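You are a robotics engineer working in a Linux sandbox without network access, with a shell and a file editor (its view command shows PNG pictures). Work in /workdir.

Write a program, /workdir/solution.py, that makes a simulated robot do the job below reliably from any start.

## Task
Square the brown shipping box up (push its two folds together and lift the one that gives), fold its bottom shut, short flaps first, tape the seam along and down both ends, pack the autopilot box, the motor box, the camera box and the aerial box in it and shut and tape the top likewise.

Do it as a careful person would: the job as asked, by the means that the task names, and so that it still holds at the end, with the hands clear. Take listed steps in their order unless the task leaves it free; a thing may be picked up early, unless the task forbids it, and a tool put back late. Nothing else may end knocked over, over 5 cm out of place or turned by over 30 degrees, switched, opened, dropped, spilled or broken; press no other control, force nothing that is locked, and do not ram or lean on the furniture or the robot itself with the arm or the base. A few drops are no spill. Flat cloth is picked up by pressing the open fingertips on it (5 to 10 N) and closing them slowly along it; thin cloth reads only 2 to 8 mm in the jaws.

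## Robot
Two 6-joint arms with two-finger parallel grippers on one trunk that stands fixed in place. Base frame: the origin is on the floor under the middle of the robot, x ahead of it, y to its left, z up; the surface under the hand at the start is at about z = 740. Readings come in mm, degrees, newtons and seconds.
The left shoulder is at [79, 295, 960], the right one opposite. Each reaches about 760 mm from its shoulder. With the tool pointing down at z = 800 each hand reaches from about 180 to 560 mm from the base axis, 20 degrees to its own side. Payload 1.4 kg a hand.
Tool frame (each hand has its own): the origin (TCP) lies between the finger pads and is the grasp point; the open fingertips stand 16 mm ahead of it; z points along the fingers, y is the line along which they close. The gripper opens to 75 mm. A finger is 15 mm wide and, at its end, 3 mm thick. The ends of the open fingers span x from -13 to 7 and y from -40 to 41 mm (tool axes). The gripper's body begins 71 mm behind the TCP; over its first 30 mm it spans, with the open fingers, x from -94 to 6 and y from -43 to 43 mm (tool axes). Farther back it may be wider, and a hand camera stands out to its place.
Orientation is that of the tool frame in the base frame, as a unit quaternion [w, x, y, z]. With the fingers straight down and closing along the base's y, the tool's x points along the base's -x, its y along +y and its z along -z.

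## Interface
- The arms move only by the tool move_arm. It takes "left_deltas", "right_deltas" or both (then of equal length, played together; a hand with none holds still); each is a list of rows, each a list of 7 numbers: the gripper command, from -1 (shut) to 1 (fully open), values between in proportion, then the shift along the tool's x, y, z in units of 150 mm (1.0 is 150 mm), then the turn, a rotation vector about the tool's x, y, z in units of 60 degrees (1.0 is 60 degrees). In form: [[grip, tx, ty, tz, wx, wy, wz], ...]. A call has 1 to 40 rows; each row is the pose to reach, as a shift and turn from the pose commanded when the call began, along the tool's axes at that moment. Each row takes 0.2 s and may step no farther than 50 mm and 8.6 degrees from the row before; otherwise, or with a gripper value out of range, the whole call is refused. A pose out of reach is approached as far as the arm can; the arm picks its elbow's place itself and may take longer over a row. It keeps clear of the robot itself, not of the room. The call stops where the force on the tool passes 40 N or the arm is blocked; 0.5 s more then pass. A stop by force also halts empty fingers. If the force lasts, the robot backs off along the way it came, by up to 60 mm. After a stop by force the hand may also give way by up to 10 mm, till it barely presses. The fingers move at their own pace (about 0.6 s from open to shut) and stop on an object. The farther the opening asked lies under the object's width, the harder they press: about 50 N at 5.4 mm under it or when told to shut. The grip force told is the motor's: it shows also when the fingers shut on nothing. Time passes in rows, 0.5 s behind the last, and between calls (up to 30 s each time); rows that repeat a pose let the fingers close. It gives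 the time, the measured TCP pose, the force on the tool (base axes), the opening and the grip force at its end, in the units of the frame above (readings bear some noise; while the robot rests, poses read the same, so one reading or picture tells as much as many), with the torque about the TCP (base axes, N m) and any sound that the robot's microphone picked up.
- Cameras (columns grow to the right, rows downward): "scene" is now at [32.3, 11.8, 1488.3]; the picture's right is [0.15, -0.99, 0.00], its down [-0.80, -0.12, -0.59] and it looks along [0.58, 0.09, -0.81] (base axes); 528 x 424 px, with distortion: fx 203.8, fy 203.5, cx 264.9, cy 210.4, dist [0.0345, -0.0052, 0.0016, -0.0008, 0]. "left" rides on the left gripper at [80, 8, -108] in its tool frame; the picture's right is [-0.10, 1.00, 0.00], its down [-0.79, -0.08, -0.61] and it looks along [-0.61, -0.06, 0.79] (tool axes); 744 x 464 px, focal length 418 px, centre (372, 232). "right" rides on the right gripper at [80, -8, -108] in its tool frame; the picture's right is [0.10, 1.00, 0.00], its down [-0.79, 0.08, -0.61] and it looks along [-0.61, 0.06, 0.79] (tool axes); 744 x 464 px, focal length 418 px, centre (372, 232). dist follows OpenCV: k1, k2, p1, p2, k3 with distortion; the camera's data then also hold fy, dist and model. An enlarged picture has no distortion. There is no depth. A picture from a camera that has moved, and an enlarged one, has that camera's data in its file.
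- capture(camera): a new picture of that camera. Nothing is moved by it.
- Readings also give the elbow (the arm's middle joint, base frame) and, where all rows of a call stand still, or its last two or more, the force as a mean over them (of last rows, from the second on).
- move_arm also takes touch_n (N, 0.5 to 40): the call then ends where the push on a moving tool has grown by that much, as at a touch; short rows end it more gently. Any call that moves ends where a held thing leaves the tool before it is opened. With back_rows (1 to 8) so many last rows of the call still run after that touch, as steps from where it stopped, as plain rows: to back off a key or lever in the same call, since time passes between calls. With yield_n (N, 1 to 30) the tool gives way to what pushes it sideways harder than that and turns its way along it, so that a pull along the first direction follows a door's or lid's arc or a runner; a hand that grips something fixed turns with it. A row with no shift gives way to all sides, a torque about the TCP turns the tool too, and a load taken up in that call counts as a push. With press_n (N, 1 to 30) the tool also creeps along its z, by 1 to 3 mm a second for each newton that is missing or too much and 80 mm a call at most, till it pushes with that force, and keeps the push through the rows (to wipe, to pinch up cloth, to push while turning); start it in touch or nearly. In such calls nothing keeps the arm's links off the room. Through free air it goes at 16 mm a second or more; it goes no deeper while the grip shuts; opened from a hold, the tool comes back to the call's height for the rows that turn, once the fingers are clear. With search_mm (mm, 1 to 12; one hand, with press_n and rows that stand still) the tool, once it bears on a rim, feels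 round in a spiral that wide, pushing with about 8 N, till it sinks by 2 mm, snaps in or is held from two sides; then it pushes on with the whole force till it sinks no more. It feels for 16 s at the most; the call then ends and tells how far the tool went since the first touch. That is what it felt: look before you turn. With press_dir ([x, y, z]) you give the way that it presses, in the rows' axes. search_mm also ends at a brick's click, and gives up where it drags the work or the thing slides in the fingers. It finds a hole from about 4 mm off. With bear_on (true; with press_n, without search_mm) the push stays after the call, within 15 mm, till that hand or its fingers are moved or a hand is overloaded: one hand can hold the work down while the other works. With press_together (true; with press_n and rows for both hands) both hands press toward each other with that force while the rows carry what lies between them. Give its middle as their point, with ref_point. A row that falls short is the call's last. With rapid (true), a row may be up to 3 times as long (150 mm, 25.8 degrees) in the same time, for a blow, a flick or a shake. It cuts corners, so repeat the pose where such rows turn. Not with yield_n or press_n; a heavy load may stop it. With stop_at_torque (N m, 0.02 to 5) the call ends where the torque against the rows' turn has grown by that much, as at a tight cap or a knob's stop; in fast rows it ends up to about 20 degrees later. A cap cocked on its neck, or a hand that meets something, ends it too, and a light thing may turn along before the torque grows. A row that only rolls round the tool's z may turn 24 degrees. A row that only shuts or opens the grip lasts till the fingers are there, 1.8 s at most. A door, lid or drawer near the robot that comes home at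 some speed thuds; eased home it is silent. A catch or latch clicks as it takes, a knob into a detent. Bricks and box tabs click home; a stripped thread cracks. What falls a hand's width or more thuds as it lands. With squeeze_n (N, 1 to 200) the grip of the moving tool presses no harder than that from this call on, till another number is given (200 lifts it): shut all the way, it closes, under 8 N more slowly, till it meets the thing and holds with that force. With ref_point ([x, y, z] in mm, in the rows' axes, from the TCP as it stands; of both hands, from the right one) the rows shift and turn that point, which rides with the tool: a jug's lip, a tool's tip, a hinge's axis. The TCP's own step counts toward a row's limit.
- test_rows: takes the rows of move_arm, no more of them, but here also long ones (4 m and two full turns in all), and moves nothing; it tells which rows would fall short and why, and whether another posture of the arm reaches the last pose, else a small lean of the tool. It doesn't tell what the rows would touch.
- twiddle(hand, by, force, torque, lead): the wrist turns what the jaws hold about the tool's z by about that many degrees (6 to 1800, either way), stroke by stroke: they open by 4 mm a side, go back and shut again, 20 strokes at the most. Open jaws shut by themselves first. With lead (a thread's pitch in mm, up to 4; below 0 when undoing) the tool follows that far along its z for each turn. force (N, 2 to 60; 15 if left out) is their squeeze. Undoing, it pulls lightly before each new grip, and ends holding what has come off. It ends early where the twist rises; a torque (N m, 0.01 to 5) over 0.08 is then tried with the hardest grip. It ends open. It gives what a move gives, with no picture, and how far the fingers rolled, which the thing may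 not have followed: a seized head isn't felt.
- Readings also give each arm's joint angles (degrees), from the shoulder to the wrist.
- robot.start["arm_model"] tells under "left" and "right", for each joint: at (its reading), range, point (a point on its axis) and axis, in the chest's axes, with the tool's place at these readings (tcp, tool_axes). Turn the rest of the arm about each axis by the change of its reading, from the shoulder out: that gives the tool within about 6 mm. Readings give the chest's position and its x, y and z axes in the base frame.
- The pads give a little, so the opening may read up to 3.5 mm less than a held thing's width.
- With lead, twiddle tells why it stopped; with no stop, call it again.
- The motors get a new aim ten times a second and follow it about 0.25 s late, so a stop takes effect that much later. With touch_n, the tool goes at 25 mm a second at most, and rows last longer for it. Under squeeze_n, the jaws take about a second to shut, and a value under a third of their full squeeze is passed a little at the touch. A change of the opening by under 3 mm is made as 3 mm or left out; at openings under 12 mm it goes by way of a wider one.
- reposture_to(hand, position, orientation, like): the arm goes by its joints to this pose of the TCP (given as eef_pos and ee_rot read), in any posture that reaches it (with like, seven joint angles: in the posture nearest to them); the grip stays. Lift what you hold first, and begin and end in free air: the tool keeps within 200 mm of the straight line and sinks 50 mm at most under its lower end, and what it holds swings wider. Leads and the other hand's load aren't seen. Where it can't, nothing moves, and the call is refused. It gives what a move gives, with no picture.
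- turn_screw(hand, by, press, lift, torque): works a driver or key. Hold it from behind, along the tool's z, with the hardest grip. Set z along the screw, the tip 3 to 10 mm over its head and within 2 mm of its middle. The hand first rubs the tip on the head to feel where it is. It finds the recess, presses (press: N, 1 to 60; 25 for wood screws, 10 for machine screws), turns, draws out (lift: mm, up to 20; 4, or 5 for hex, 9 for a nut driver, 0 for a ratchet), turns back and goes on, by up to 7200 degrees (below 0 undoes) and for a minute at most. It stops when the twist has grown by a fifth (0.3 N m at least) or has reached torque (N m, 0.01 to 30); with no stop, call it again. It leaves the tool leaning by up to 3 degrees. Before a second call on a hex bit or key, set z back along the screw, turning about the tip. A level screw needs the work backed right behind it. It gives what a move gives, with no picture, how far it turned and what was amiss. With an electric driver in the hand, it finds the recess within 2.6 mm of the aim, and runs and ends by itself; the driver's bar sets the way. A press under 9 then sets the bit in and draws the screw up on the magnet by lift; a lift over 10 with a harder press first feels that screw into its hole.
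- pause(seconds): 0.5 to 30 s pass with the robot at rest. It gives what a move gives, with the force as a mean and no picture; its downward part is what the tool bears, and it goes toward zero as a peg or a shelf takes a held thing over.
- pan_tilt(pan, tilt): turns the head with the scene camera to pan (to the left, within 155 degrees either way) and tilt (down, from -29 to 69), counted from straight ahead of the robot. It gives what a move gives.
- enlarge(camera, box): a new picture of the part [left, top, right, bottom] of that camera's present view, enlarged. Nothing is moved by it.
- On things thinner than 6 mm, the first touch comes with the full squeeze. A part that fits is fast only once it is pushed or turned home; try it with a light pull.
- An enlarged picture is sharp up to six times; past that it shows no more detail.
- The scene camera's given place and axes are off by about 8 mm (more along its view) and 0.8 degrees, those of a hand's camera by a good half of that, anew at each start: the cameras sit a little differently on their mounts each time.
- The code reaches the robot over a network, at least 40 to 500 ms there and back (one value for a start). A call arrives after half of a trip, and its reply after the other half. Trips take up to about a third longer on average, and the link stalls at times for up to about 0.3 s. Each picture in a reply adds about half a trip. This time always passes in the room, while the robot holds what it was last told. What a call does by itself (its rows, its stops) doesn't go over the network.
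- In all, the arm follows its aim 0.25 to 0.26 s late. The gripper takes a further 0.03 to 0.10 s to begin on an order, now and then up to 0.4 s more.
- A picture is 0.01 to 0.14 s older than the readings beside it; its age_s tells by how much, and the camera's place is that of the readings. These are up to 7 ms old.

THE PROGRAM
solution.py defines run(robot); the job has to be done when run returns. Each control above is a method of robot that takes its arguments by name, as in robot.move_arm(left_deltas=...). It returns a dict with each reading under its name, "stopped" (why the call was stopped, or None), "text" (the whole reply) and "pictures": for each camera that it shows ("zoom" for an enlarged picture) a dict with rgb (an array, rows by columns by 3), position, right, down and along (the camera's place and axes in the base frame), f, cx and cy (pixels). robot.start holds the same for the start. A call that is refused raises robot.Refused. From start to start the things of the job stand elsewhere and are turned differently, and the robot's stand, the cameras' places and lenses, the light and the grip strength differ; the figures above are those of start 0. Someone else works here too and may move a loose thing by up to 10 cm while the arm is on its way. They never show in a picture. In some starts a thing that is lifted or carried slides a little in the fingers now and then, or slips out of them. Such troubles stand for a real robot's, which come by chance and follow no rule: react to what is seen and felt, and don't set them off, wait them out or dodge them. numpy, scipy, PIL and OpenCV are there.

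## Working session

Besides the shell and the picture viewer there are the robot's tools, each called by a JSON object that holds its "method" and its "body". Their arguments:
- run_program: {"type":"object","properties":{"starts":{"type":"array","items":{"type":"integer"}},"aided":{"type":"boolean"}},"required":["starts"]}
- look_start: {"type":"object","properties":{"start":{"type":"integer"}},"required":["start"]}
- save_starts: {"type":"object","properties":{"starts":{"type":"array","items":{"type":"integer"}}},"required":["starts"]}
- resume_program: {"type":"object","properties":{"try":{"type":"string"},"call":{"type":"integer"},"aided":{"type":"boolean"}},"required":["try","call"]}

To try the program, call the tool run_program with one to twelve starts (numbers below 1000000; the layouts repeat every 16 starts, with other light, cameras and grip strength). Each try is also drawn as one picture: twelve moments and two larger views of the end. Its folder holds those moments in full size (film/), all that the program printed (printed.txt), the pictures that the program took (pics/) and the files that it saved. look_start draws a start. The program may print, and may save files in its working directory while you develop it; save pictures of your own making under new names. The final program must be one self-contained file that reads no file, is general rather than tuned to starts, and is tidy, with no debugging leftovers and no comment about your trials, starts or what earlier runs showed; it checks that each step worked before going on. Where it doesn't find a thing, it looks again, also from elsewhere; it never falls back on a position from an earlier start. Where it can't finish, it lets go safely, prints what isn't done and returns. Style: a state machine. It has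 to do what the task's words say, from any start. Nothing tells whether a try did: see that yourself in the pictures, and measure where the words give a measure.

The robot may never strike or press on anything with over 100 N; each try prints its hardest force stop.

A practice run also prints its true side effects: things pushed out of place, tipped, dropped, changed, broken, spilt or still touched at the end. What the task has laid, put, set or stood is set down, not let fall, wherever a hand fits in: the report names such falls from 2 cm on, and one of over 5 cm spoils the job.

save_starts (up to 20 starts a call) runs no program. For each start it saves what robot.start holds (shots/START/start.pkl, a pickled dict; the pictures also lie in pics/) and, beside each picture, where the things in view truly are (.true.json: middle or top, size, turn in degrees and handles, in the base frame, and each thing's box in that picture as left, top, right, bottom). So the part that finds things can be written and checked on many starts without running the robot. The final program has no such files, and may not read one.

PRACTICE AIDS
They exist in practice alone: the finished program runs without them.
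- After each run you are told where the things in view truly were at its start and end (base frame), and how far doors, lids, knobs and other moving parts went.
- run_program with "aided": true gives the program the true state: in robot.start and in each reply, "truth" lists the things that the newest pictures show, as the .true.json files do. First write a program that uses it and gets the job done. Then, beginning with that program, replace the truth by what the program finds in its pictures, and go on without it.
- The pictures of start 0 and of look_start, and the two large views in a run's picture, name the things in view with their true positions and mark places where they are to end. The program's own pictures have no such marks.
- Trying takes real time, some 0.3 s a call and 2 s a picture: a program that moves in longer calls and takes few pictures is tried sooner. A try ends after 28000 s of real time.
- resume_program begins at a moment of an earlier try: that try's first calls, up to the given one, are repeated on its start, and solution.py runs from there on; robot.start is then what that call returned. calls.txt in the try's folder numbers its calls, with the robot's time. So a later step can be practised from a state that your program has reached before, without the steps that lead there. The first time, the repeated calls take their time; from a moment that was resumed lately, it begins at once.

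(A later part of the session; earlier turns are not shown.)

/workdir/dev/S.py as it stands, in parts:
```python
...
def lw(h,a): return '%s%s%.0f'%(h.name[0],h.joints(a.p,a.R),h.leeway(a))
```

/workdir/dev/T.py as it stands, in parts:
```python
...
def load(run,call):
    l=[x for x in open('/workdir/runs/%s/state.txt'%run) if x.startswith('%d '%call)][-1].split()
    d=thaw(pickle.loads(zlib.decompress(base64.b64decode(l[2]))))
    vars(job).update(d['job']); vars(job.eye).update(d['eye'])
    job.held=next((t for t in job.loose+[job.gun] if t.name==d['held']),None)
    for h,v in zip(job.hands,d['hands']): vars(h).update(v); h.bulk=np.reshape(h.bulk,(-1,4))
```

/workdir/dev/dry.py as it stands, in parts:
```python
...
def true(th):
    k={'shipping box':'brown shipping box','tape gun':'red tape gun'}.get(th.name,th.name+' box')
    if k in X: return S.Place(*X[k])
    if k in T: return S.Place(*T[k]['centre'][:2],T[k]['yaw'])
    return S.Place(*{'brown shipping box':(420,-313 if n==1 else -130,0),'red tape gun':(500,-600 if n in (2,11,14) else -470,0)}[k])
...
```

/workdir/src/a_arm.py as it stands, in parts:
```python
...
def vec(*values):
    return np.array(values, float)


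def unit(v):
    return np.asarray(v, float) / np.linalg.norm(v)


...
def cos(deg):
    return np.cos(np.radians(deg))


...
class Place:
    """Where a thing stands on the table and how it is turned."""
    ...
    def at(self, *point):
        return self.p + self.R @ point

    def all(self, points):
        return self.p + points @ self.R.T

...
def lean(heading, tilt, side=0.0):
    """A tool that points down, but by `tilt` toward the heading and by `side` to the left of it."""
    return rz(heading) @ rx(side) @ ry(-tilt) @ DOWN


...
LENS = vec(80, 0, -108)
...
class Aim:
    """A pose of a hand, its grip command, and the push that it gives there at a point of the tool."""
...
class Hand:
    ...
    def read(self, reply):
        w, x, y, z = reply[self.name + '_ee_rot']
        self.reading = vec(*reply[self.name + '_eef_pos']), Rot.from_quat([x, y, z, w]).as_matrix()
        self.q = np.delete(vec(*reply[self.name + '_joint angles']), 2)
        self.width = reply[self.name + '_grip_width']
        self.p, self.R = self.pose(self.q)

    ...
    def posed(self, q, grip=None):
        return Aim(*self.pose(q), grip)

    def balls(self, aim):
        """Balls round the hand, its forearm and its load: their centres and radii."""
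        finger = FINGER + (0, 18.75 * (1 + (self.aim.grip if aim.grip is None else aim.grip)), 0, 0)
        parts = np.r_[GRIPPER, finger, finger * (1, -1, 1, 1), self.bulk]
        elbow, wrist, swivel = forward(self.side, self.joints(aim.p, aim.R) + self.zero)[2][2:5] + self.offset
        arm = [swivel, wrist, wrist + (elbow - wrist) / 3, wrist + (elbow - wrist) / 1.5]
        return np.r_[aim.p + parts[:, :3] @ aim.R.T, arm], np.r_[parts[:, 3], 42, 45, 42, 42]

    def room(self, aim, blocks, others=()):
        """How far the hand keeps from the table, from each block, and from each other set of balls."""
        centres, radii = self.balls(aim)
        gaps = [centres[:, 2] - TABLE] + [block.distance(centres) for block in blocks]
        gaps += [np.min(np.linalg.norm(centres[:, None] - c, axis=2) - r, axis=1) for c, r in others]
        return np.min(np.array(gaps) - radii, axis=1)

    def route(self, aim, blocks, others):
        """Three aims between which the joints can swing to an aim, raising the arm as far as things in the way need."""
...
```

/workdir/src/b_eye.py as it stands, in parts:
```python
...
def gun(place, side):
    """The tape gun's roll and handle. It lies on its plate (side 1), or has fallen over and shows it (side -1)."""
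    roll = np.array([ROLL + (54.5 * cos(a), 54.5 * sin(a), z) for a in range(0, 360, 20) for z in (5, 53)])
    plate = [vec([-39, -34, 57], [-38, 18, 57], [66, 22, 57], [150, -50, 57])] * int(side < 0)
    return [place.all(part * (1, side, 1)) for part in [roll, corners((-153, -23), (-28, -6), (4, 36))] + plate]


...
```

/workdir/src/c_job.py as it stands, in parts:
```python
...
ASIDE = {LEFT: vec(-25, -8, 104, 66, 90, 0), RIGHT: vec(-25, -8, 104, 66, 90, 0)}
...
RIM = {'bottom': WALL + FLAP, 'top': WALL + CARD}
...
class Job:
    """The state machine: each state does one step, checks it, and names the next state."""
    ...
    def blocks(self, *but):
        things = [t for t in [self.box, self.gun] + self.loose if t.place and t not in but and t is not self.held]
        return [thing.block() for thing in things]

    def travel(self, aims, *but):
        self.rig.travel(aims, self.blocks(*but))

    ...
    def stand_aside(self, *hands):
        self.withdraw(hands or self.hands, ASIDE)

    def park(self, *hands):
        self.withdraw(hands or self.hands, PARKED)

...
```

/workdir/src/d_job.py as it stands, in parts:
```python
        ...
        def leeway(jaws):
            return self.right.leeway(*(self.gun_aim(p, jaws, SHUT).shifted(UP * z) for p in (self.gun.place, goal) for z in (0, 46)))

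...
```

View /workdir/mont.png

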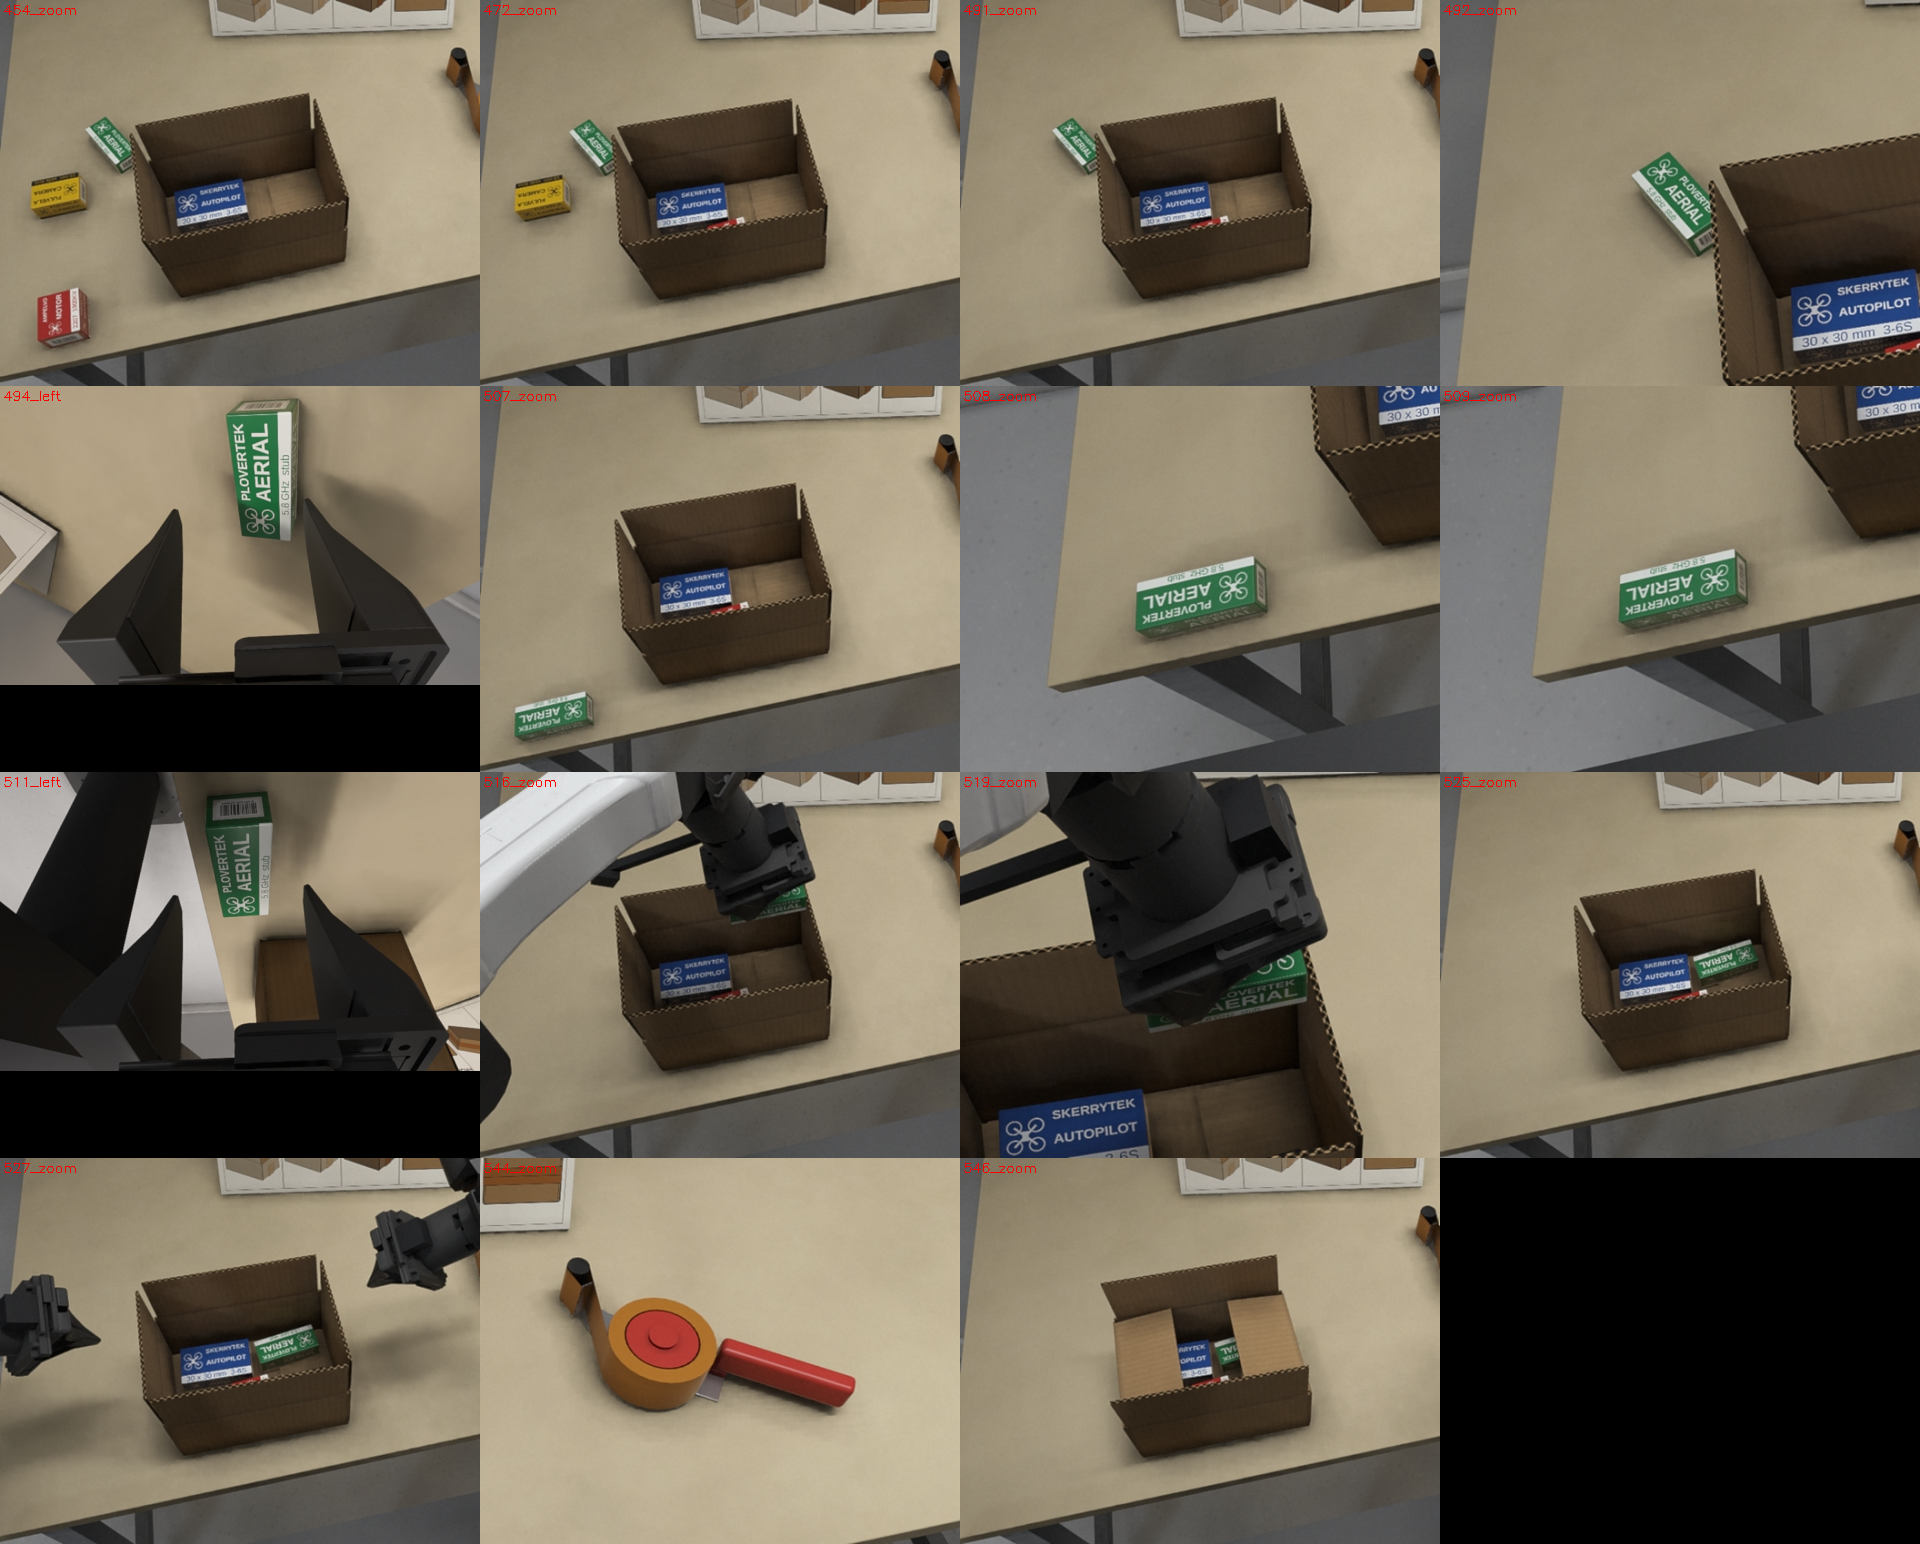

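```bash
cd /workdir; grep -n "    def " solution.py | sed -n 1,400p | awk -F'def ' '{printf "%s %s | ", $1, $2}' | sed 's/(self[^|]*//g; s/  */ /g' | fold -w 220; echo; a=$(grep -n "def ready_gun" solution.py | cut -d: -f1); b=$(grep -n "def turn_over" solution.py | cut -d: -f1); echo $a $b
```

```text
79: __init__| 83: at| 86: all| 89: local| 92: moved| 95: toward| 98: near| 105: __init__| 109: distance| 179: __init__| 182: after| 186: point| 189: shifted| 192: back| 195: wrench| 214: __init__| 221: bear| 225: read| 2
32: adjust| 237: pose| 241: rest| 246: point| 249: error| 252: joints| 255: margins| 261: leeway| 264: reachable| 266: leant(turn): | 274: azimuth| 277: posed| 280: balls| 288: room| 295: route| 314: way| 322: straight(s
hare): | 327: command| 343: correct| 362: __init__| 369: __init__| 373: go| 398: do| 405: travel| 416: meet| 425: commands(h, plan): | 434: at_once(rows): | 442: send| 477: note| 485: resync| 495: wait| 498: settle| 551:
 __init__| 556: period| 562: tipped| 565: solids| 568: block| 571: footprint| 576: reform| 629: __init__| 644: pixels| 648: on_level| 652: scale| 656: sample| 660: cover| 666: hide_arms| 675: hide| 679: any| 682: votes| 
703: fit| 705: score(numbers): | 723: agreement| 733: find| 735: shape(x, y, yaw, *form): | 746: blobs| 755: patches| 761: fingertip| 787: __init__| 791: turn| 798: look| 810: from_hand| 815: calibrate| 819: arm(x, hand)
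: | 824: misses(x): | 874: __init__| 878: spot| 892: __init__| 898: aim| 901: above| 904: toppling| 912: holds| 915: bulk| 924: __init__| 939: blocks| 943: travel| 947: choose(options, moves): | 951: withdraw| 956: stand
_aside| 959: park| 962: look_for| 971: glance| 985: seeds(thing, view): | 992: note(thing, place, form): | 1002: search| 1012: peer| 1024: locate| 1033: find_box| 1037: recognise| 1050: approach| 1058: sight| 1066: sight
_held| 1075: on_table| 1083: calibrate| 1099: survey| 1120: tell_ends| 1124: darkness(place): | 1132: lane| 1138: packing_block| 1141: fits| 1148: grasps| 1155: packing_grasp| 1160: spots| 1162: awkwardness(place): | 118
0: make_room| 1189: shift| 1205: fetch| 1209: tip(place, share, z, press=0.0, pull=0.0): | 1233: pick| 1250: put| 1259: clear| 1277: drag| 1291: tips(share, height, press=0.0, pull=0.0): | 1306: drag_holds| 1308: holds(h
, spots): | 1323: raising| 1333: square| 1340: tip(h, u, z, push=(0, 0, 0)): | 1343: squeeze(force, z): | 1347: arc(shear, force): | 1374: check_square| 1382: overbend| 1388: pin(v, z, force=0.0): | 1391: push(angle, for
ce, step): | 1411: stand| 1416: pinch(angle, pitch, grip=SHUT, lift=0.0): | 1422: entering(v, inward, heading, pitch, up=0.0): | 1449: check_stand| 1454: turn| 1461: tips(share, off, up=0.0): | 1472: turn_over| 1478: pin
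s(place, z, pitch, force=PINNING, wide=0.0): | 1499: check_over| 1514: on_flap| 1520: slide| 1524: pinch(tilt, share, grip, out=0.0, up=0.0): | 1538: bring_home| 1546: spread| 1552: push(angle, force=0.0, up=0.0): | 1566
: swivel| 1578: short_flaps| 1584: push(angle, share=1.0, off=3.0, radius=59.0): | 1612: long_flaps| 1616: tilted(tilt, angle, grip, back=0.0, press=0.0): | 1642: hold| 1649: press(z, opening, force): | 1666: gun_aim(pla
ce, jaws, grip): | 1669: grip_gun| 1682: take_gun| 1690: leave_gun| 1701: carry_gun| 1703: leeway(jaws): | 1713: right_gun| 1719: raised(tilt, roll, up, grip=SHUT): | 1722: lowered(angle, tilt, up=0.0, grip=SHUT): | 1748
: drag_gun| 1755: tip(tilt, share, z, press=0.0): | 1763: move_gun| 1770: gun_at| 1774: ready_gun| 1781: stow_gun| 1789: roller_aim| 1796: pinning| 1800: eased| 1803: lateness| 1814: progress| 1818: press_roller| 1825: s
et_roller| 1832: land| 1844: seek| 1859: roll| 1876: tape| 1893: tape_seam| 1904: tape_end| 1929: check_tape| 1938: tape_seen| 1947: fallen_in| 1957: pack| 1980: over(share, up): | 2007: finish| 2015: relax| 2023: draw_b
ack| 2030: let_go| 2054: run| 2070: give_up| 
1774 1472
```

```bash
cd /workdir; cat dev/build.sh; sed -n 2067,2095p solution.py
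```

```text
#!/bin/bash
# build.sh final | build.sh "{'stand':0}" [TRY:CALL[:STATE] ...]
cd /workdir
cat src/*.py > solution.py
if [ "$1" = final ]; then sed -i -E '/^ *(log|snap)\(/d' solution.py; else
  echo "STOP_AT = ${1:-{\}}" >> solution.py; shift
  echo "RESUME = []" >> solution.py
  for a in "$@"; do IFS=: read t c s <<< "$a"; l=($(grep "^$c " runs/$t/state.txt | tail -1)); [ -z "${l[2]}" ] && echo NO STATE $a
    echo "RESUME += [('${l[0]}', '${s:-${l[1]}}', '${l[2]}')]" >> solution.py; done
  cat dev/z_dev.py >> solution.py
fi
python3 -m py_compile solution.py
        if state:
            self.give_up(state)

    def give_up(self, state):
        steps = [step for step, (end, states) in enumerate(STEPS.values()) if state in states and end in (None, self.end)]
        print('not done: ' + ', '.join(list(STEPS)[min(steps, default=0):]))
        try:
            self.let_go()
            self.park()
        except (Trouble, self.rig.robot.Refused) as trouble:
            print('the hands are not clear: %s' % trouble)


MOST_TROUBLES, MOST_VISITS = 20, 16
AFTER_TROUBLE = {'square': 'check_square', 'overbend': 'check_square', 'stand': 'check_stand', 'long_flaps': 'swivel',
                 'hold': 'swivel', 'tape': 'ready_gun', 'tape_seam': 'ready_gun', 'tape_end': 'ready_gun',
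                 'turn_over': 'check_over'}
SHUTTING = 'short_flaps', 'spread', 'ready_gun', 'swivel', 'long_flaps'
TAPING = 'hold', 'tape', 'tape_seam', 'tape_end', 'check_tape'
STEPS = {'square the box up': (None, ()), 'shut its bottom': ('bottom', ('stand', 'check_stand') + SHUTTING),
         'tape its bottom': ('bottom', TAPING), 'pack the small boxes': (None, ('turn', 'turn_over', 'check_over', 'spread', 'pack')),
         'shut its top': ('top', SHUTTING), 'tape its top': ('top', TAPING),
         'put the tape gun back': (None, ('stow_gun', 'finish'))}


def run(robot):
    Job(robot).run()
```

```bash
cd /workdir; sed -n 866,884p solution.py; sed -n 1786,1956p solution.py; sed -n 783,814p solution.py; sed -n 939,962p solution.py
```

```text
def crease(angle):
    """The moment (N mm) that holds a short flap at an angle."""
    return np.interp(angle, [0, 22, 60, 95, 160], [50, 140, 210, 220, 240])


class Stretch:
    """A way of the roller over a face of the box, counted from the middle of its top, and the gun's pitch along it."""

    def __init__(self, start, ahead, inward, length, pitches, force=ROLLING, beside=(-8, 8, -16, 16, -24, 24)):
        self.start, self.ahead, self.inward = vec(*start), vec(*ahead), vec(*inward)
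        self.length, self.pitches, self.force, self.beside = length, pitches, force, beside

    def spot(self, along, off=0.0):
        pitch = np.interp(along, (self.length / 2, self.length), self.pitches)
        return self.start + along * self.ahead - off * self.inward, pitch


BRINK = Stretch((85, -55, 12), (-1, 0, 0), -UP, 10, (85, 85))
FAR_WALL = Stretch((125.5, 0, -46), UP, (-1, 0, 0), 38, (85, 85), beside=(8, 16, -8, 24, -16, 32, -24, 40))

    # ------------------------------------------------------------ taping

    def roller_aim(self, spot, pitch, push=(0, 0, 0)):
        """The gun's roller at a spot, counted from the middle of the box's top, the gun pitched down by an angle."""
        place = self.box.place
        point = place.at(*spot + vec(0, self.drift + self.steer, self.box.form[0] + 1.5))
        aim = point_aim(point, place.R @ ry(pitch) @ rx(90) @ HUNG, SHUT, place.R @ push, self.roller)
        return {self.right: aim, **self.pinning(push[0])}

    def pinning(self, against=0.0):
        """The aim of the left fingertip, if it pins the box against a push of the roller."""
        return {self.left: self.pin.shifted(0, push=self.box.place.R @ (-0.5 * against, 0, -7 - 0.8 * against))} if self.pin else {}

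    def eased(self, h):
        return Leg({**self.pinning(), h: h.aim.shifted(0)}, rows=2)

    def lateness(self, stretch):
        """How much later than thought the roller meets the box: the gun sits otherwise in the hand, or the box has slid."""
        h, R = self.right, self.box.place.R
        late = h.error() @ R @ stretch.inward
        if late > 14 and self.pin and self.rips:
            self.drift, self.force = self.drift + h.error() @ R[:, 1], self.force - 1.5
        self.roller, self.yielded = self.roller - h.R.T @ R @ stretch.inward * late, self.yielded + late
        if abs(self.yielded) > 48:
            raise Trouble('the roller does not find the box')
        return late

    def progress(self, stretch):
        spot = self.box.place.local(self.right.point(self.roller)) - UP * (self.box.form[0] + 1.5)
        return (spot - stretch.start) @ stretch.ahead

    def press_roller(self, stretch, along, *before, share=1.0):
        """Presses the roller on a spot of a stretch, and tells whether the tape was heard to take."""
        if not self.rig.go(*before, self.roller_aim(*stretch.spot(along), share * self.force * stretch.inward)):
            raise Trouble('the tape gun is held up')
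        self.rolled = along
        return 'rip' in self.rig.heard

    def set_roller(self, stretch, along):
        """Lifts the roller and presses it on again."""
        h, self.steer = self.right, 0.0
        lifted = h.aim.shifted(-14 * self.box.place.R @ stretch.inward)
        return self.press_roller(stretch, along, self.eased(h), {h: lifted}, Leg(self.roller_aim(*stretch.spot(along, 14)), rows=2),
                                 Leg(self.roller_aim(*stretch.spot(along)), step=8))

    def land(self, stretch):
        """Sets the roller on the start of a stretch, feeling where the box is while the push grows."""
        self.stretch, self.force = stretch, stretch.force
        self.rips, self.ripped_at, self.steer, self.yielded = 0, -2.0, 0.0, 0.0
        self.rig.do(self.eased(self.right), self.roller_aim(*stretch.spot(0, 22)))
        self.rig.settle(self.right, tries=2)
        for k, share in enumerate((0.36, 0.66, 1, 1, 1)):
            touch = [] if k else [Leg(self.roller_aim(*stretch.spot(0)), step=8)]
            self.rips += self.press_roller(stretch, 0, *touch, share=share)
            if abs(self.lateness(stretch)) < 4 and share == 1:
                return

    def seek(self, stretch, along):
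        """Sets the roller down beside its line till the tape takes, and then nearer to the middle of the tape's bed."""
        first = self.drift
        for k, drift in enumerate((0,) * bool(self.rips) + stretch.beside):
            self.drift, self.force = first + drift, min(self.force + 1, ROLLING)
            spot = min(along + k, stretch.length - 3) if self.rips else k % 3
            if self.set_roller(stretch, spot):
                self.drift += 11 * np.sign(drift)
                self.rips, self.ripped_at = self.rips + 1 + (drift and self.set_roller(stretch, spot)), spot - 2
                return
            if self.right.error() @ self.box.place.R @ stretch.inward > 14:
                break
        self.drift = first
        raise Trouble('the tape does not take')

    def roll(self, stretch, rips):
        """Rolls on along a stretch till so many rips of the unwinding tape have been heard on it, or its last one."""
        while self.rips < rips and self.ripped_at < stretch.length - RIP:
            due = min(self.ripped_at + RIP + 8, stretch.length + 5)
            if not self.rips or self.progress(stretch) > due:
                self.seek(stretch, due - 2 if self.rips else 0)
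            elif self.rolled > self.progress(stretch) + 38:
                raise Trouble('the roller is stuck')
            else:
                if self.press_roller(stretch, self.rolled + 5):
                    self.rips, self.ripped_at = self.rips + 1, self.progress(stretch)
                error = self.right.error() @ self.box.place.R
                if error @ stretch.inward > 12 and stretch is SEAM:
                    return
                self.steer = np.clip(self.steer - 0.3 * (self.steer + error[1]), -12, 12)
                self.lateness(stretch)

    def tape(self):
        """Takes the gun, feels with it for the top of the box, and tapes up the far wall."""
        self.take_gun(TAKEN)
        self.roller, self.drift = (ROLLER - HANDLE) @ HUNG, -5.0
        self.travel(self.roller_aim(*BRINK.spot(0, 45)))
        self.land(BRINK)
        self.rig.do(self.eased(self.right), self.roller_aim(*BRINK.spot(0, 26)), self.roller_aim((152, 0, 30), 85))
        self.rig.snaps = 0
        self.land(FAR_WALL)
        self.drift += 7 * bool(self.rips)
        self.roll(FAR_WALL, 3)
        if self.rips < 3 or self.rig.snaps:
            raise Trouble('the tape does not reach down the far wall')
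        self.roller = self.roller + GIVE * self.right.R.T @ self.box.place.R @ FAR_WALL.inward
        self.rig.do(self.eased(self.right), self.roller_aim((138, 0, -4), 85), self.roller_aim((132, 0, 34), 85))
        return 'tape_seam'

    def tape_seam(self):
        """Tapes along the seam; the left hand lets go once the tape holds the flaps."""
        left, place = self.left, self.box.place
        self.land(SEAM)
        self.roll(SEAM, 5)
        self.rig.do(self.eased(left), {left: left.aim.shifted(place.R @ (-45, 25, 25))},
                    {left: left.aim.shifted(place.R @ (-125, 135, 75), SHUT)})
        self.stand_aside(left)
        self.roll(SEAM, 12)
        return 'tape_end'

    def tape_end(self):
        """Pins the box, tapes down the near wall, and tips the gun till its blade cuts the tape."""
        left, right, rig, place = self.left, self.right, self.rig, self.box.place
        pin = point_aim(place.at(-30, 38, self.box.form[0] + 1.5), lean(place.yaw - 68, 55) @ rz(-45))
        self.steer = 0.0
        rig.do(self.eased(right), {right: right.aim.shifted(place.R @ (-10, 0, 16))}, self.roller_aim((-146, -12, 26), 32),
               self.roller_aim(*NEAR_WALL.spot(0, 22)))
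        self.travel({left: pin.shifted(UP * 30)})
        rig.settle(left, tries=1)
        self.pin = pin
        rig.go(Leg({left: pin}, step=10), self.pinning())
        self.land(NEAR_WALL)
        self.roll(NEAR_WALL, 3)
        self.whole, spot = not rig.snaps, NEAR_WALL.spot(self.progress(NEAR_WALL) + 3)[0]
        for pitch in (45, 52, 58):
            if not rig.snaps:
                rig.do(self.roller_aim(spot, pitch, (4, 0, 0)))
        rig.do(self.eased(right), self.roller_aim(spot + (-32, 0, 5), 42))
        self.pin = None
        rig.do(Leg({left: pin}, rows=3), {left: pin.shifted(UP * 30)})
        self.stand_aside(left)
        rig.do(self.roller_aim((-152, 0, 45), 50))
        self.stretch = None
        return 'check_tape'

    def check_tape(self):
        """Puts the gun down. The tape must show all along the seam, and not have snapped before it was cut."""
        if self.held:
            self.leave_gun(GUN_REST)
        self.find_box()
        if not self.whole or self.tape_seen() < 0.95:
            return 'ready_gun'
        return 'turn' if self.end == 'bottom' else 'stow_gun'

    def tape_seen(self):
        """The share of the seam that shows the tape's colour."""
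        view = self.look_for(self.box, self.box.solids()[0], 40)
        spots = grid(range(-100, 101, 4), range(-10, 11, 4), self.box.form[0] + CARD)
        shares = view.sample(view.any('orange'), self.box.place.all(spots)).mean(axis=1)
        return np.mean(shares > 0.4)

    # ------------------------------------------------------------ packing

    def fallen_in(self, item):
        """Whether a small box that is not to be seen on the table shows in the shipping box, to the left hand's camera."""
        h, place = self.left, self.box.place
        with suppress(Trouble):
            if self.box.block().distance(self.locate(item).p + UP * CARD) > 0:
                return False
        self.travel({h: Aim(place.at(-62, -42, 235), lean(place.yaw + 40, 5), 1.0)})
        view = self.eye.from_hand(h)
        return view.sample(view.any(item.colour), place.all(grid(range(-100, 101, 5), range(-65, 66, 5), 35))).mean() > 0.004


class Eye:
    """Takes pictures, and corrects the scene camera's place by where it has seen the fingertips."""

    def __init__(self, robot, hands):
        self.robot, self.hands = robot, hands
        self.shift, self.twist, self.tints, self.whole = np.zeros(3), np.eye(3), {}, None

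    def turn(self, pan, tilt):
        """Turns the head to where it stays, and learns how the table looks to the cameras."""
        self.robot.pan_tilt(pan=pan, tilt=tilt)
        pictures = {camera: self.robot.capture(camera=camera)['pictures'][camera] for camera in ('scene', 'left')}
        self.tints = self.tints or {camera: table_tint(picture) for camera, picture in pictures.items()}
        self.whole = View(pictures['scene'], self.tints['scene'])

    def look(self, points, margin):
        """An enlarged scene picture that holds these points."""
        spots = self.whole.pixels(np.atleast_2d(points))
        size = vec(*self.whole.light.shape[::-1])
        room = margin * self.whole.scale(np.atleast_2d(points).mean(axis=0))
        half = size * min(np.max((np.ptp(spots, axis=0) / 2 + room) / size), 0.5)
        middle = np.clip((spots.min(axis=0) + spots.max(axis=0)) / 2, half, size - half)
        reply = self.robot.enlarge(camera='scene', box=[int(v) for v in np.r_[middle - half, middle + half]])
        view = View(reply['pictures']['zoom'], self.tints['scene'], self.shift, self.twist)
        view.hide_arms(self.hands)
        return view

    def from_hand(self, hand):
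        picture = self.robot.capture(camera=hand.name)['pictures'][hand.name]
        twist, lens = hand.R @ hand.reading[1].T, vec(*picture['position'])
        return View(picture, self.tints[hand.name], hand.p + twist @ (lens - hand.reading[0]) - lens, twist)

    def blocks(self, *but):
        things = [t for t in [self.box, self.gun] + self.loose if t.place and t not in but and t is not self.held]
        return [thing.block() for thing in things]

    def travel(self, aims, *but):
        self.rig.travel(aims, self.blocks(*but))

    @staticmethod
    def choose(options, moves):
        """The first option whose moves (aims by hand) are well within reach, else the one that is most nearly so."""
        return max(options, key=lambda option: min(4, *(h.leeway(aim) for aims in moves(option) for h, aim in aims.items())))

    def withdraw(self, hands, postures):
        self.travel({h: h.posed(postures[h.side]) for h in hands})
        for h in hands:
            self.rig.resync(h)

    def stand_aside(self, *hands):
        self.withdraw(hands or self.hands, ASIDE)

    def park(self, *hands):
        self.withdraw(hands or self.hands, PARKED)

    def look_for(self, thing, points, margin):
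```

```bash
cd /workdir; sed -n 1454,1513p solution.py; sed -n 1,78p solution.py
```

```text
    def turn(self):
        """Turns the shut box between two fingertips till both hands reach its end walls."""
        start = self.find_box()
        if abs(start.yaw + 90) < 37:
            return 'turn_over'
        goal = Place(start.x, start.y, max(start.yaw - 45, -63))

        def tips(share, off, up=0.0):
            place = start.toward(goal, share)
            return {self.left: point_aim(place.at(45, 81 + off, 152 + up), lean(place.yaw, 60, -14)),
                    self.right: point_aim(place.at(-80, -81 - off, 152 + up), lean(place.yaw + 90, 40))}

        self.approach(self.box, tips(0, 24, 50))
        self.rig.do(tips(0, 20), *(Leg(tips(share, 0), step=12) for share in (0, 0.3, 0.6, 1)), tips(1, 0),
                    tips(1, 20), tips(1, 24, 50))
        self.box.place = goal
        return 'turn'

    def turn_over(self):
        """Lifts the shut box by two fingertips, lets it swing round them, and rolls it on till it stands open end up."""
        back, height, ahead = (36, 74, 0) if self.box.shape is tube else (23, 89, 23)
        rig, start, end = self.rig, self.box.place.moved(0, -back), self.packing.moved(0, ahead)
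        edge = Place(336, self.packing.y, -90)

        def pins(place, z, pitch, force=PINNING, wide=0.0):
            aims = {}
            for h in self.hands:
                inward, skew = place.R[:, 0] * h.side, h.side * np.clip(-90 - place.yaw, -35, 35) / 1.9
                R = place.R @ rx(pitch + skew) @ ry(-33 * h.side) @ rz(90 + 15 * h.side) @ DOWN
                aims[h] = point_aim(place.at(0, 0, z) - inward * (113 + wide), R, SHUT, (inward + UP * 0.06) * force, CORNER)
            return Leg(aims, step=10 if force else 25)

        self.approach(self.box, pins(start, 150, 38, 0, 28).aims)
        rig.do(pins(start, height, 38, 0, 18))
        rig.settle(*self.hands)
        rig.do(Leg(pins(start, height, 38, 0).aims, step=10), Leg(pins(start, height, 38).aims, rows=3))
        if abs(np.linalg.norm(self.left.point(CORNER) - self.right.point(CORNER)) - 226) > 28:
            raise Trouble('the fingertips do not hold the box')
        rig.do(pins(start, height + 26, 38), pins(start.toward(edge.moved(0, 20), 0.2), 150, 25), pins(edge.moved(0, 20), 155, 3))
        rig.do(*(pins(edge.moved(0, 132 * sin(angle)), 132 * cos(angle), 3 - angle / 8) for angle in (10, 22, 34, 45)))
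        rig.do(pins(end, height + 2, 0), pins(end, height + 2, 0), Leg(pins(end, height + 2, 0, 0).aims, rows=2),
               Leg(pins(end, height + 8, 0, 0, 35).aims, step=15))
        self.box.place = self.packing
        return 'check_over'

    def check_over(self):
        """The box has been turned over if its shady inside shows. Else it shows its tape, or it lies on a wall."""
        upright = RIM['top'], 0.0, 0.0, 0.0
        self.recognise((carton, (RIM['bottom'], 90.0, 90.0, 90.0)))
        if self.tape_seen() > 0.5:
            return 'turn'
        view = self.look_for(self.box, self.box.solids()[0], 40)
        light = np.median(view.sample(view.light, self.box.place.all(grid(range(-80, 81, 8), range(15, 61, 5), RIM['bottom']))))
        if light > -0.55:
            self.recognise((carton, upright), (tube, (90.0, CARD)))
        if self.box.shape is tube:
            return 'turn_over'
        self.end, self.box.form = 'top', upright
        return 'spread'

"""Squares up a flat shipping box, shuts and tapes its bottom, packs four small boxes and shuts and tapes its top."""
import re
from collections import Counter
from contextlib import suppress
from copy import copy
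from functools import partial
from itertools import islice, product

import cv2
import numpy as np
from scipy.optimize import least_squares
from scipy.spatial.transform import Rotation as Rot


class Trouble(Exception):
    """A step cannot be done as planned."""


class Moved(Trouble):
    """A thing is no longer where it was seen."""


# ---------------------------------------------------------------- geometry (mm, degrees, newtons)

UP = np.array([0.0, 0.0, 1.0])


def vec(*values):
    return np.array(values, float)


def unit(v):
    return np.asarray(v, float) / np.linalg.norm(v)


def sin(deg):
    return np.sin(np.radians(deg))


def cos(deg):
    return np.cos(np.radians(deg))


def rx(deg):
    return vec([1, 0, 0], [0, cos(deg), -sin(deg)], [0, sin(deg), cos(deg)])


def ry(deg):
    return vec([cos(deg), 0, sin(deg)], [0, 1, 0], [-sin(deg), 0, cos(deg)])


def rz(deg):
    return vec([cos(deg), -sin(deg), 0], [sin(deg), cos(deg), 0], [0, 0, 1])


def bearing(v):
    return np.degrees(np.arctan2(v[1], v[0]))


def wrap(deg, period=360):
    return (deg + period / 2) % period - period / 2


def corners(xs, ys, zs):
    return np.array([(x, y, z) for x in xs for y in ys for z in zs], float)


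def grid(xs, ys, z):
    return corners(xs, ys, (z,)).reshape(len(xs), len(ys), 3)


TABLE = 740.0
DOWN = np.diag([-1.0, 1.0, -1.0])


class Place:
    """Where a thing stands on the table and how it is turned."""
```

```bash
cd /workdir; grep -n "^LENS\|^GUN_REST\|^PARKED\|^ASIDE\|^PLATE\|^RIM" solution.py; grep -n "def lean" -A6 solution.py; sed -n 176,198p solution.py; sed -n 252,326p solution.py; sed -n 922,938p solution.py; cat dev/S.py; cat dev/dry.py | head -70
```

```text
129:LENS = vec(80, 0, -108)
842:PARKED = {LEFT: vec(-62, -10, 110, 70, 90, 0), RIGHT: vec(-85, -10, 110, 70, 90, 0)}
843:ASIDE = {LEFT: vec(-25, -8, 104, 66, 90, 0), RIGHT: vec(-25, -8, 104, 66, 90, 0)}
850:PLATE = Block(Place(0, 0, 0), [corners((0, 172), (-400, 400), (TABLE, 857))])
854:GUN_REST, GUN_RIGHTED = Place(460, -480, 55).moved(*-HANDLE[:2]), Place(440, -530, 68)
860:RIM = {'bottom': WALL + FLAP, 'top': WALL + CARD}
114:def lean(heading, tilt, side=0.0):
115-    """A tool that points down, but by `tilt` toward the heading and by `side` to the left of it."""
116-    return rz(heading) @ rx(side) @ ry(-tilt) @ DOWN
117-
118-
119-# ---------------------------------------------------------------- the arms
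120-
--
266:        def leant(turn):
267-            return point_aim(aim.point(), Rot.from_rotvec(np.radians(turn)).as_matrix() @ aim.R, aim.grip, aim.push, aim.at)
268-
269-        if self.leeway(aim) > 1:
270-            return aim
271-        turn = least_squares(lambda t: np.r_[t, 10 * np.minimum(self.margins(leant(t)) - 1.5, 0)], np.zeros(3)).x
272-        return leant(turn) if np.linalg.norm(turn) < 20 else aim
class Aim:
    """A pose of a hand, its grip command, and the push that it gives there at a point of the tool."""

    def __init__(self, p=None, R=None, grip=None, push=(0, 0, 0), at=TIP):
        self.p, self.R, self.grip, self.push, self.at = p, R, grip, vec(*push), at

    def after(self, last):
        p, R, grip = (b if a is None else a for a, b in zip((self.p, self.R, self.grip), (last.p, last.R, last.grip)))
        return Aim(p, R, grip, self.push, self.at)

    def point(self):
        return self.p + self.R @ self.at

    def shifted(self, by, grip=None, push=(0, 0, 0)):
        return Aim(self.p + by, self.R, self.grip if grip is None else grip, push, self.at)

    def back(self, mm, grip=None):
        return self.shifted(-mm * self.R[:, 2], grip)

    def wrench(self):
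        return np.r_[self.push, np.cross(self.R @ self.at / 1000, self.push)]


    def joints(self, p, R):
        return inverse(self.side, p - self.offset, R)[0] - self.zero

    def margins(self, aim):
        """The margins of an aim to the joints' limits, to full stretch and to the plate. Below 0 it is out of reach."""
        q, stretch = inverse(self.side, aim.p - self.offset, aim.R)
        q = q - self.zero
        return np.r_[q - LIMITS[:, 0], LIMITS[:, 1] - q, stretch / 5, plate_room(self.side, q)]

    def leeway(self, *aims):
        return min(self.margins(aim).min() for aim in aims)

    def reachable(self, aim):
        """The aim, with the tool leaning a little about its point if that brings it within reach."""
        def leant(turn):
            return point_aim(aim.point(), Rot.from_rotvec(np.radians(turn)).as_matrix() @ aim.R, aim.grip, aim.push, aim.at)

        if self.leeway(aim) > 1:
            return aim
        turn = least_squares(lambda t: np.r_[t, 10 * np.minimum(self.margins(leant(t)) - 1.5, 0)], np.zeros(3)).x
        return leant(turn) if np.linalg.norm(turn) < 20 else aim

    def azimuth(self, point):
        return bearing(point - arm_base(self.side))

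    def posed(self, q, grip=None):
        return Aim(*self.pose(q), grip)

    def balls(self, aim):
        """Balls round the hand, its forearm and its load: their centres and radii."""
        finger = FINGER + (0, 18.75 * (1 + (self.aim.grip if aim.grip is None else aim.grip)), 0, 0)
        parts = np.r_[GRIPPER, finger, finger * (1, -1, 1, 1), self.bulk]
        elbow, wrist, swivel = forward(self.side, self.joints(aim.p, aim.R) + self.zero)[2][2:5] + self.offset
        arm = [swivel, wrist, wrist + (elbow - wrist) / 3, wrist + (elbow - wrist) / 1.5]
        return np.r_[aim.p + parts[:, :3] @ aim.R.T, arm], np.r_[parts[:, 3], 42, 45, 42, 42]

    def room(self, aim, blocks, others=()):
        """How far the hand keeps from the table, from each block, and from each other set of balls."""
        centres, radii = self.balls(aim)
        gaps = [centres[:, 2] - TABLE] + [block.distance(centres) for block in blocks]
        gaps += [np.min(np.linalg.norm(centres[:, None] - c, axis=2) - r, axis=1) for c, r in others]
        return np.min(np.array(gaps) - radii, axis=1)

    def route(self, aim, blocks, others):
        """Three aims between which the joints can swing to an aim, raising the arm as far as things in the way need."""
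        q0, q1 = self.joints(self.aim.p, self.aim.R), self.joints(aim.p, aim.R)
        need = np.minimum(20, np.minimum(self.room(self.aim, blocks, others), self.room(aim, blocks, others)) - 3)
        least, best = min(self.leeway(self.aim), 0.0) - 0.4, (-np.inf, None)
        raises = [vec(0, -up, fold, 0, 0, 0) for up, fold in ((0, 0), (10, 0), (22, 0), (22, 14), (38, 0), (45, 22))]
        for a, b in sorted(product(raises, raises), key=lambda pair: np.abs(pair).sum()):
            stops = [q0, q0 + a, q1 + b, q1]
            way = [q for u, v in zip(stops, stops[1:]) for q in np.linspace(u, v, int(np.abs(v - u).max() / 5) + 2)]
            aims = [self.posed(q, aim.grip) for q in way]
            if self.leeway(*aims) > least and all(np.allclose(self.joints(m.p, m.R), q, atol=1) for m, q in zip(aims, way)):
                spare = min(np.min(self.room(m, blocks, others) - need) for m in aims)
                best = max(best, (spare, stops), key=lambda b: b[0])
                if spare >= 0:
                    break
        if best[0] < -18:
            raise Trouble('the %s hand finds no way to %s' % (self.name, np.round(aim.p)))
        return [self.posed(best[1][1]), self.posed(best[1][2], aim.grip), aim]

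    def way(self, start, end, swing=False):
        """The pose at each share of a leg: on a straight line, or with the joints turning evenly."""
        if swing:
            q0, q1 = self.joints(start.p, start.R), self.joints(end.p, end.R)
            return lambda share: self.pose(q0 + (q1 - q0) * share)
        turn = Rot.from_matrix(start.R.T @ end.R).as_rotvec()
        a, b = start.p + start.R @ end.at, end.point()

        def straight(share):
            R = start.R @ Rot.from_rotvec(turn * share).as_matrix()
            return a + (b - a) * share - R @ end.at, R
        return straight

    """The state machine: each state does one step, checks it, and names the next state."""

    def __init__(self, robot):
        self.rig = Rig(robot)
        self.left, self.right = self.hands = self.rig.hands
        self.eye = Eye(robot, self.hands)
        self.box = Thing('shipping box', 'brown', tube, (2.0, FLAP))
        self.gun = Thing('tape gun', 'orange', gun, (1,), (-1,))
        self.loose = [small_box(name) for name in ITEMS]
        self.end, self.stretch, self.whole, self.heap = 'bottom', None, False, 0
        self.roller = self.pin = None
        self.force = self.drift = self.steer = self.yielded = self.rolled = self.ripped_at = self.rips = 0
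        self.decoys = self.ground = self.station = self.packing = self.taping = self.gun_home = None
        self.held = self.grasp = self.gun_jaws = None

    # ------------------------------------------------------------ moving about and looking

import glob,pickle,json
exec(''.join(open(f).read() for f in sorted(glob.glob('/workdir/src/*.py'))))
np.set_printoptions(precision=0,suppress=True,linewidth=200)
class _R:
    start=pickle.load(open('/workdir/shots/3/start.pkl','rb'))
job=Job(_R()); L,R=job.hands
def lw(h,a): return '%s%s%.0f'%(h.name[0],h.joints(a.p,a.R),h.leeway(a))
"""dry run of solution.py (dev build) with stub perception: dry.py LAYOUT [STATE]"""
import sys, pickle, os, json, glob, time, numpy as np
sys.path.insert(0,'/workdir'); n=int(sys.argv[1]); os.makedirs(f'/tmp/dry{n}',exist_ok=True); os.chdir(f'/tmp/dry{n}')
import solution as S
from scipy.spatial.transform import Rotation as Rot
EDGE=[(315,525),(215,325),(185,340),(250,485),(235,485),(220,490),(175,350),(325,490),(265,525),(265,325),(225,485),(250,390),(175,525),(310,485),(280,380),(300,485)][n]
T={}
for f in glob.glob(f'/workdir/shots/{n}/pics/*.true.json'): T.update({t['name']:t for t in json.load(open(f))['things']})
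if os.path.exists('/workdir/dev/extra.json'): X=json.load(open('/workdir/dev/extra.json')).get(str(n),{})
else: X={}
class Fake:
    class Refused(Exception): pass
    def __init__(s):
        s.start=pickle.load(open(f'/workdir/shots/{n}/start.pkl','rb')); s.r=dict(s.start); s.r.update(stopped=None,text='',clock=0); s.r.pop('truth',0); s.cmd={h:(np.array(s.r[h+'_eef_pos']),Rot.from_quat(np.roll(s.r[h+'_ee_rot'],-1)).as_matrix()) for h in ('left','right')}
    def move_arm(s,**k):
        for h in job.hands:
            if h.name+'_deltas' in k:
                rows=k[h.name+'_deltas']; assert len(rows)<=40
                q=h.joints(h.aim.p,h.aim.R); p,R=S.forward(h.side,q)[:2]
                s.r[h.name+'_eef_pos']=list(p); s.r[h.name+'_ee_rot']=list(np.roll(Rot.from_matrix(R).as_quat(),1)); s.r[h.name+'_joint angles']=list(np.insert(q,2,0))
                s.r[h.name+'_grip_width']=max(37.5*(1+rows[-1][0]),s.thick())
        s.r['clock']+=.2*len(rows)+.7; s.r['text']='heard: rip' if HEAR[0] else ''
        return dict(s.r)
    def thick(s):
        f=sys._getframe()
        while f:
            if f.f_code.co_name in ('pick',) : return f.f_locals['grasp'].width
            if f.f_code.co_name in ('take_gun','grip_gun') : return 22
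            if f.f_code.co_name in ('stand','slide','long_flaps') : return 2.5
            f=f.f_back
        return job.held.form[1] if job.held and job.held is not job.gun else 22 if job.held else 0
    def pause(s,seconds): s.r['clock']+=seconds; return dict(s.r)
    def __getattr__(s,n): return lambda **k: dict(s.r)
HEAR=[True]
job=S.Job(S.Counted(Fake()))
def true(th):
    k={'shipping box':'brown shipping box','tape gun':'red tape gun'}.get(th.name,th.name+' box')
    if k in X: return S.Place(*X[k])
    if k in T: return S.Place(*T[k]['centre'][:2],T[k]['yaw'])
    return S.Place(*{'brown shipping box':(420,-313 if n==1 else -130,0),'red tape gun':(500,-600 if n in (2,11,14) else -470,0)}[k])
class V:
    light=np.zeros((5,5))
    def sample(s,im,grid): return (grid[...,0]>EDGE[0])&(grid[...,1]<EDGE[1])&(grid[...,1]>EDGE[1]-1200)&~((grid[...,0]>(565 if n==6 else 700))&(grid[...,1]<-20))
    def any(s,*a): return np.zeros((5,5),bool)
    def hide(s,*a): pass
    def patches(s,*a): return []
    hidden=np.zeros((5,5),bool)
    def blobs(s,*a): return []
    def find(s,th,*a):
        if th.shape is S.carton: th.place=S.Place(455,-25,-90)
        return (th.shape is S.carton,)
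    def cover(s,*a): return np.zeros((5,5),np.uint8)
    def fingertip(s,h): return np.zeros(2)
def glance(th,loose=(),lead=0):
    if not th.place:
        th.place=true(th)
        if os.environ.get('SEED'): th.place=th.place.moved(*rng.normal(size=3)*(5,5,3))
    return True
job.sight=lambda th: (S.DEV.update(fit=(1,th.place,(0,0,0,0))), th.place)[1]; job.sight_held=lambda *a: np.zeros(3)
def recognise(*o):
    job.stand_aside(); st=sys._getframe(1).f_code.co_name
    if st=='check_square': return
    pl=job.box.place; job.box=S.Thing('shipping box','brown',*o[0]); job.box.place=S.Place(455,-25,-90) if st=='check_stand' else pl
job.recognise=recognise
job.glance=glance; job.search=lambda th,*a: glance(th); job.tell_ends=lambda: None
job.eye.look=lambda *a: V(); job.eye.turn=lambda *a: None
S.instrument(job); S.snap=lambda *a: None
rng=np.random.default_rng(int(os.environ.get('SEED',0))*100+n)
if os.environ.get('SEED'): EDGE=EDGE+rng.normal(size=len(EDGE))*8
def cal(s):
```

```bash
cd /workdir; cat > dev/x_inspect.py <<'EOF'


def inspection_aim(h, place, blocks):
    wall, best = place.at(112, 0, 50), (-9, None)
    for x, y, z, turn, tilt, side in product(range(420, 561, 35), range(-420, -259, 40), (850, 890), range(0, 360, 20), (0, 20, -20), (0, 20, -20)):
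        aim = Aim(vec(x, y, z), lean(turn, tilt, side), 1.0)
        ray = wall - aim.p - aim.R @ LENS
        local = unit(ray) @ aim.R
        frontal = -unit(ray) @ place.R[:, 0]
        if (frontal > best[0] and local @ unit((-0.78, 0, 0.63)) > cos(14) and (aim.p + aim.R @ LENS)[0] < 600
                and h.leeway(aim) > 6 and np.all(h.room(aim, blocks) > 30)):
            best = frontal, aim
    return best


def run(robot):
    job = Job(robot)
    job.run()
    try:
        frontal, aim = inspection_aim(job.right, job.box.place, job.blocks())
        job.stand_aside(job.right)
        job.travel({job.right: aim})
        robot.capture(camera='right')
        job.stand_aside(job.right)
        job.park()
    except Exception as error:
        print('inspection failed', repr(error))
EOF
cat > /tmp/t.py <<'EOF'
exec(open('/workdir/dev/S.py').read())
exec(open('/workdir/dev/x_inspect.py').read())
import time
for pl,g in (((450,-50,-33),(500,-470,0)),((465,-50,-33),(480,-420,-10)),((440,-40,-28),(520,-600,0))):
    job.box.shape,job.box.form=carton,(RIM['top'],90.,90.,90.); job.box.place=Place(*pl); job.gun.place=Place(*g); job.loose=[]
    t=time.time(); f,a=inspection_aim(R,job.box.place,job.blocks())
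    print(round(f,2),a.p,a.p+a.R@LENS,lw(R,a),round(time.time()-t,1), 'max x',max(c[0]+r for c,r in zip(*R.balls(a))))
    R.aim=R.posed(ASIDE[R.side],1.0); print([m.p for m in R.route(a,job.blocks(),[])])
EOF
python3 /tmp/t.py; python3 - <<'EOF'
import json,glob
for n in range(16):
    T={}
    for f in glob.glob(f'/workdir/shots/{n}/pics/*.true.json'): T.update({t['name']:t for t in json.load(open(f))['things']})
    print(n,[(k,[round(x) for x in t.get('centre',[])],[round(x) for x in t.get('size',[])],round(t.get('yaw',0))) for k,t in T.items() if 'box' not in k])
EOF
```

```text
0.53 [ 560. -340.  850.] [ 555. -455.  920.] r[  -8.   41.   80.   46.   65. -109.]9 0.3 max x 607.547696499713
[array([ 301., -412., 1013.]), array([ 560., -340.,  850.]), array([ 560., -340.,  850.])]
0.5 [ 560. -340.  850.] [ 555. -455.  920.] r[  -8.   41.   80.   46.   65. -109.]9 0.3 max x 607.547696499713
[array([ 301., -412., 1013.]), array([ 560., -340.,  850.]), array([ 560., -340.,  850.])]
0.48 [ 560. -340.  850.] [ 555. -455.  920.] r[  -8.   41.   80.   46.   65. -109.]9 0.3 max x 607.547696499713
[array([ 301., -412., 1013.]), array([ 560., -340.,  850.]), array([ 560., -340.,  850.])]
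0 []
1 [('red tape gun', [420, -653, 769], [307, 125, 58], -20)]
2 []
3 []
4 []
5 []
6 [('red tape gun', [417, -525, 769], [307, 125, 58], -4), ('leaflet', [699, -212, 873], [420, 193, 265], -78)]
7 []
8 []
9 [('leaflet', [759, -245, 873], [420, 193, 265], -84), ('red tape gun', [575, -629, 769], [307, 125, 58], -2)]
10 [('red tape gun', [414, -470, 769], [307, 125, 58], -10)]
11 []
12 []
13 []
14 []
15 []
```

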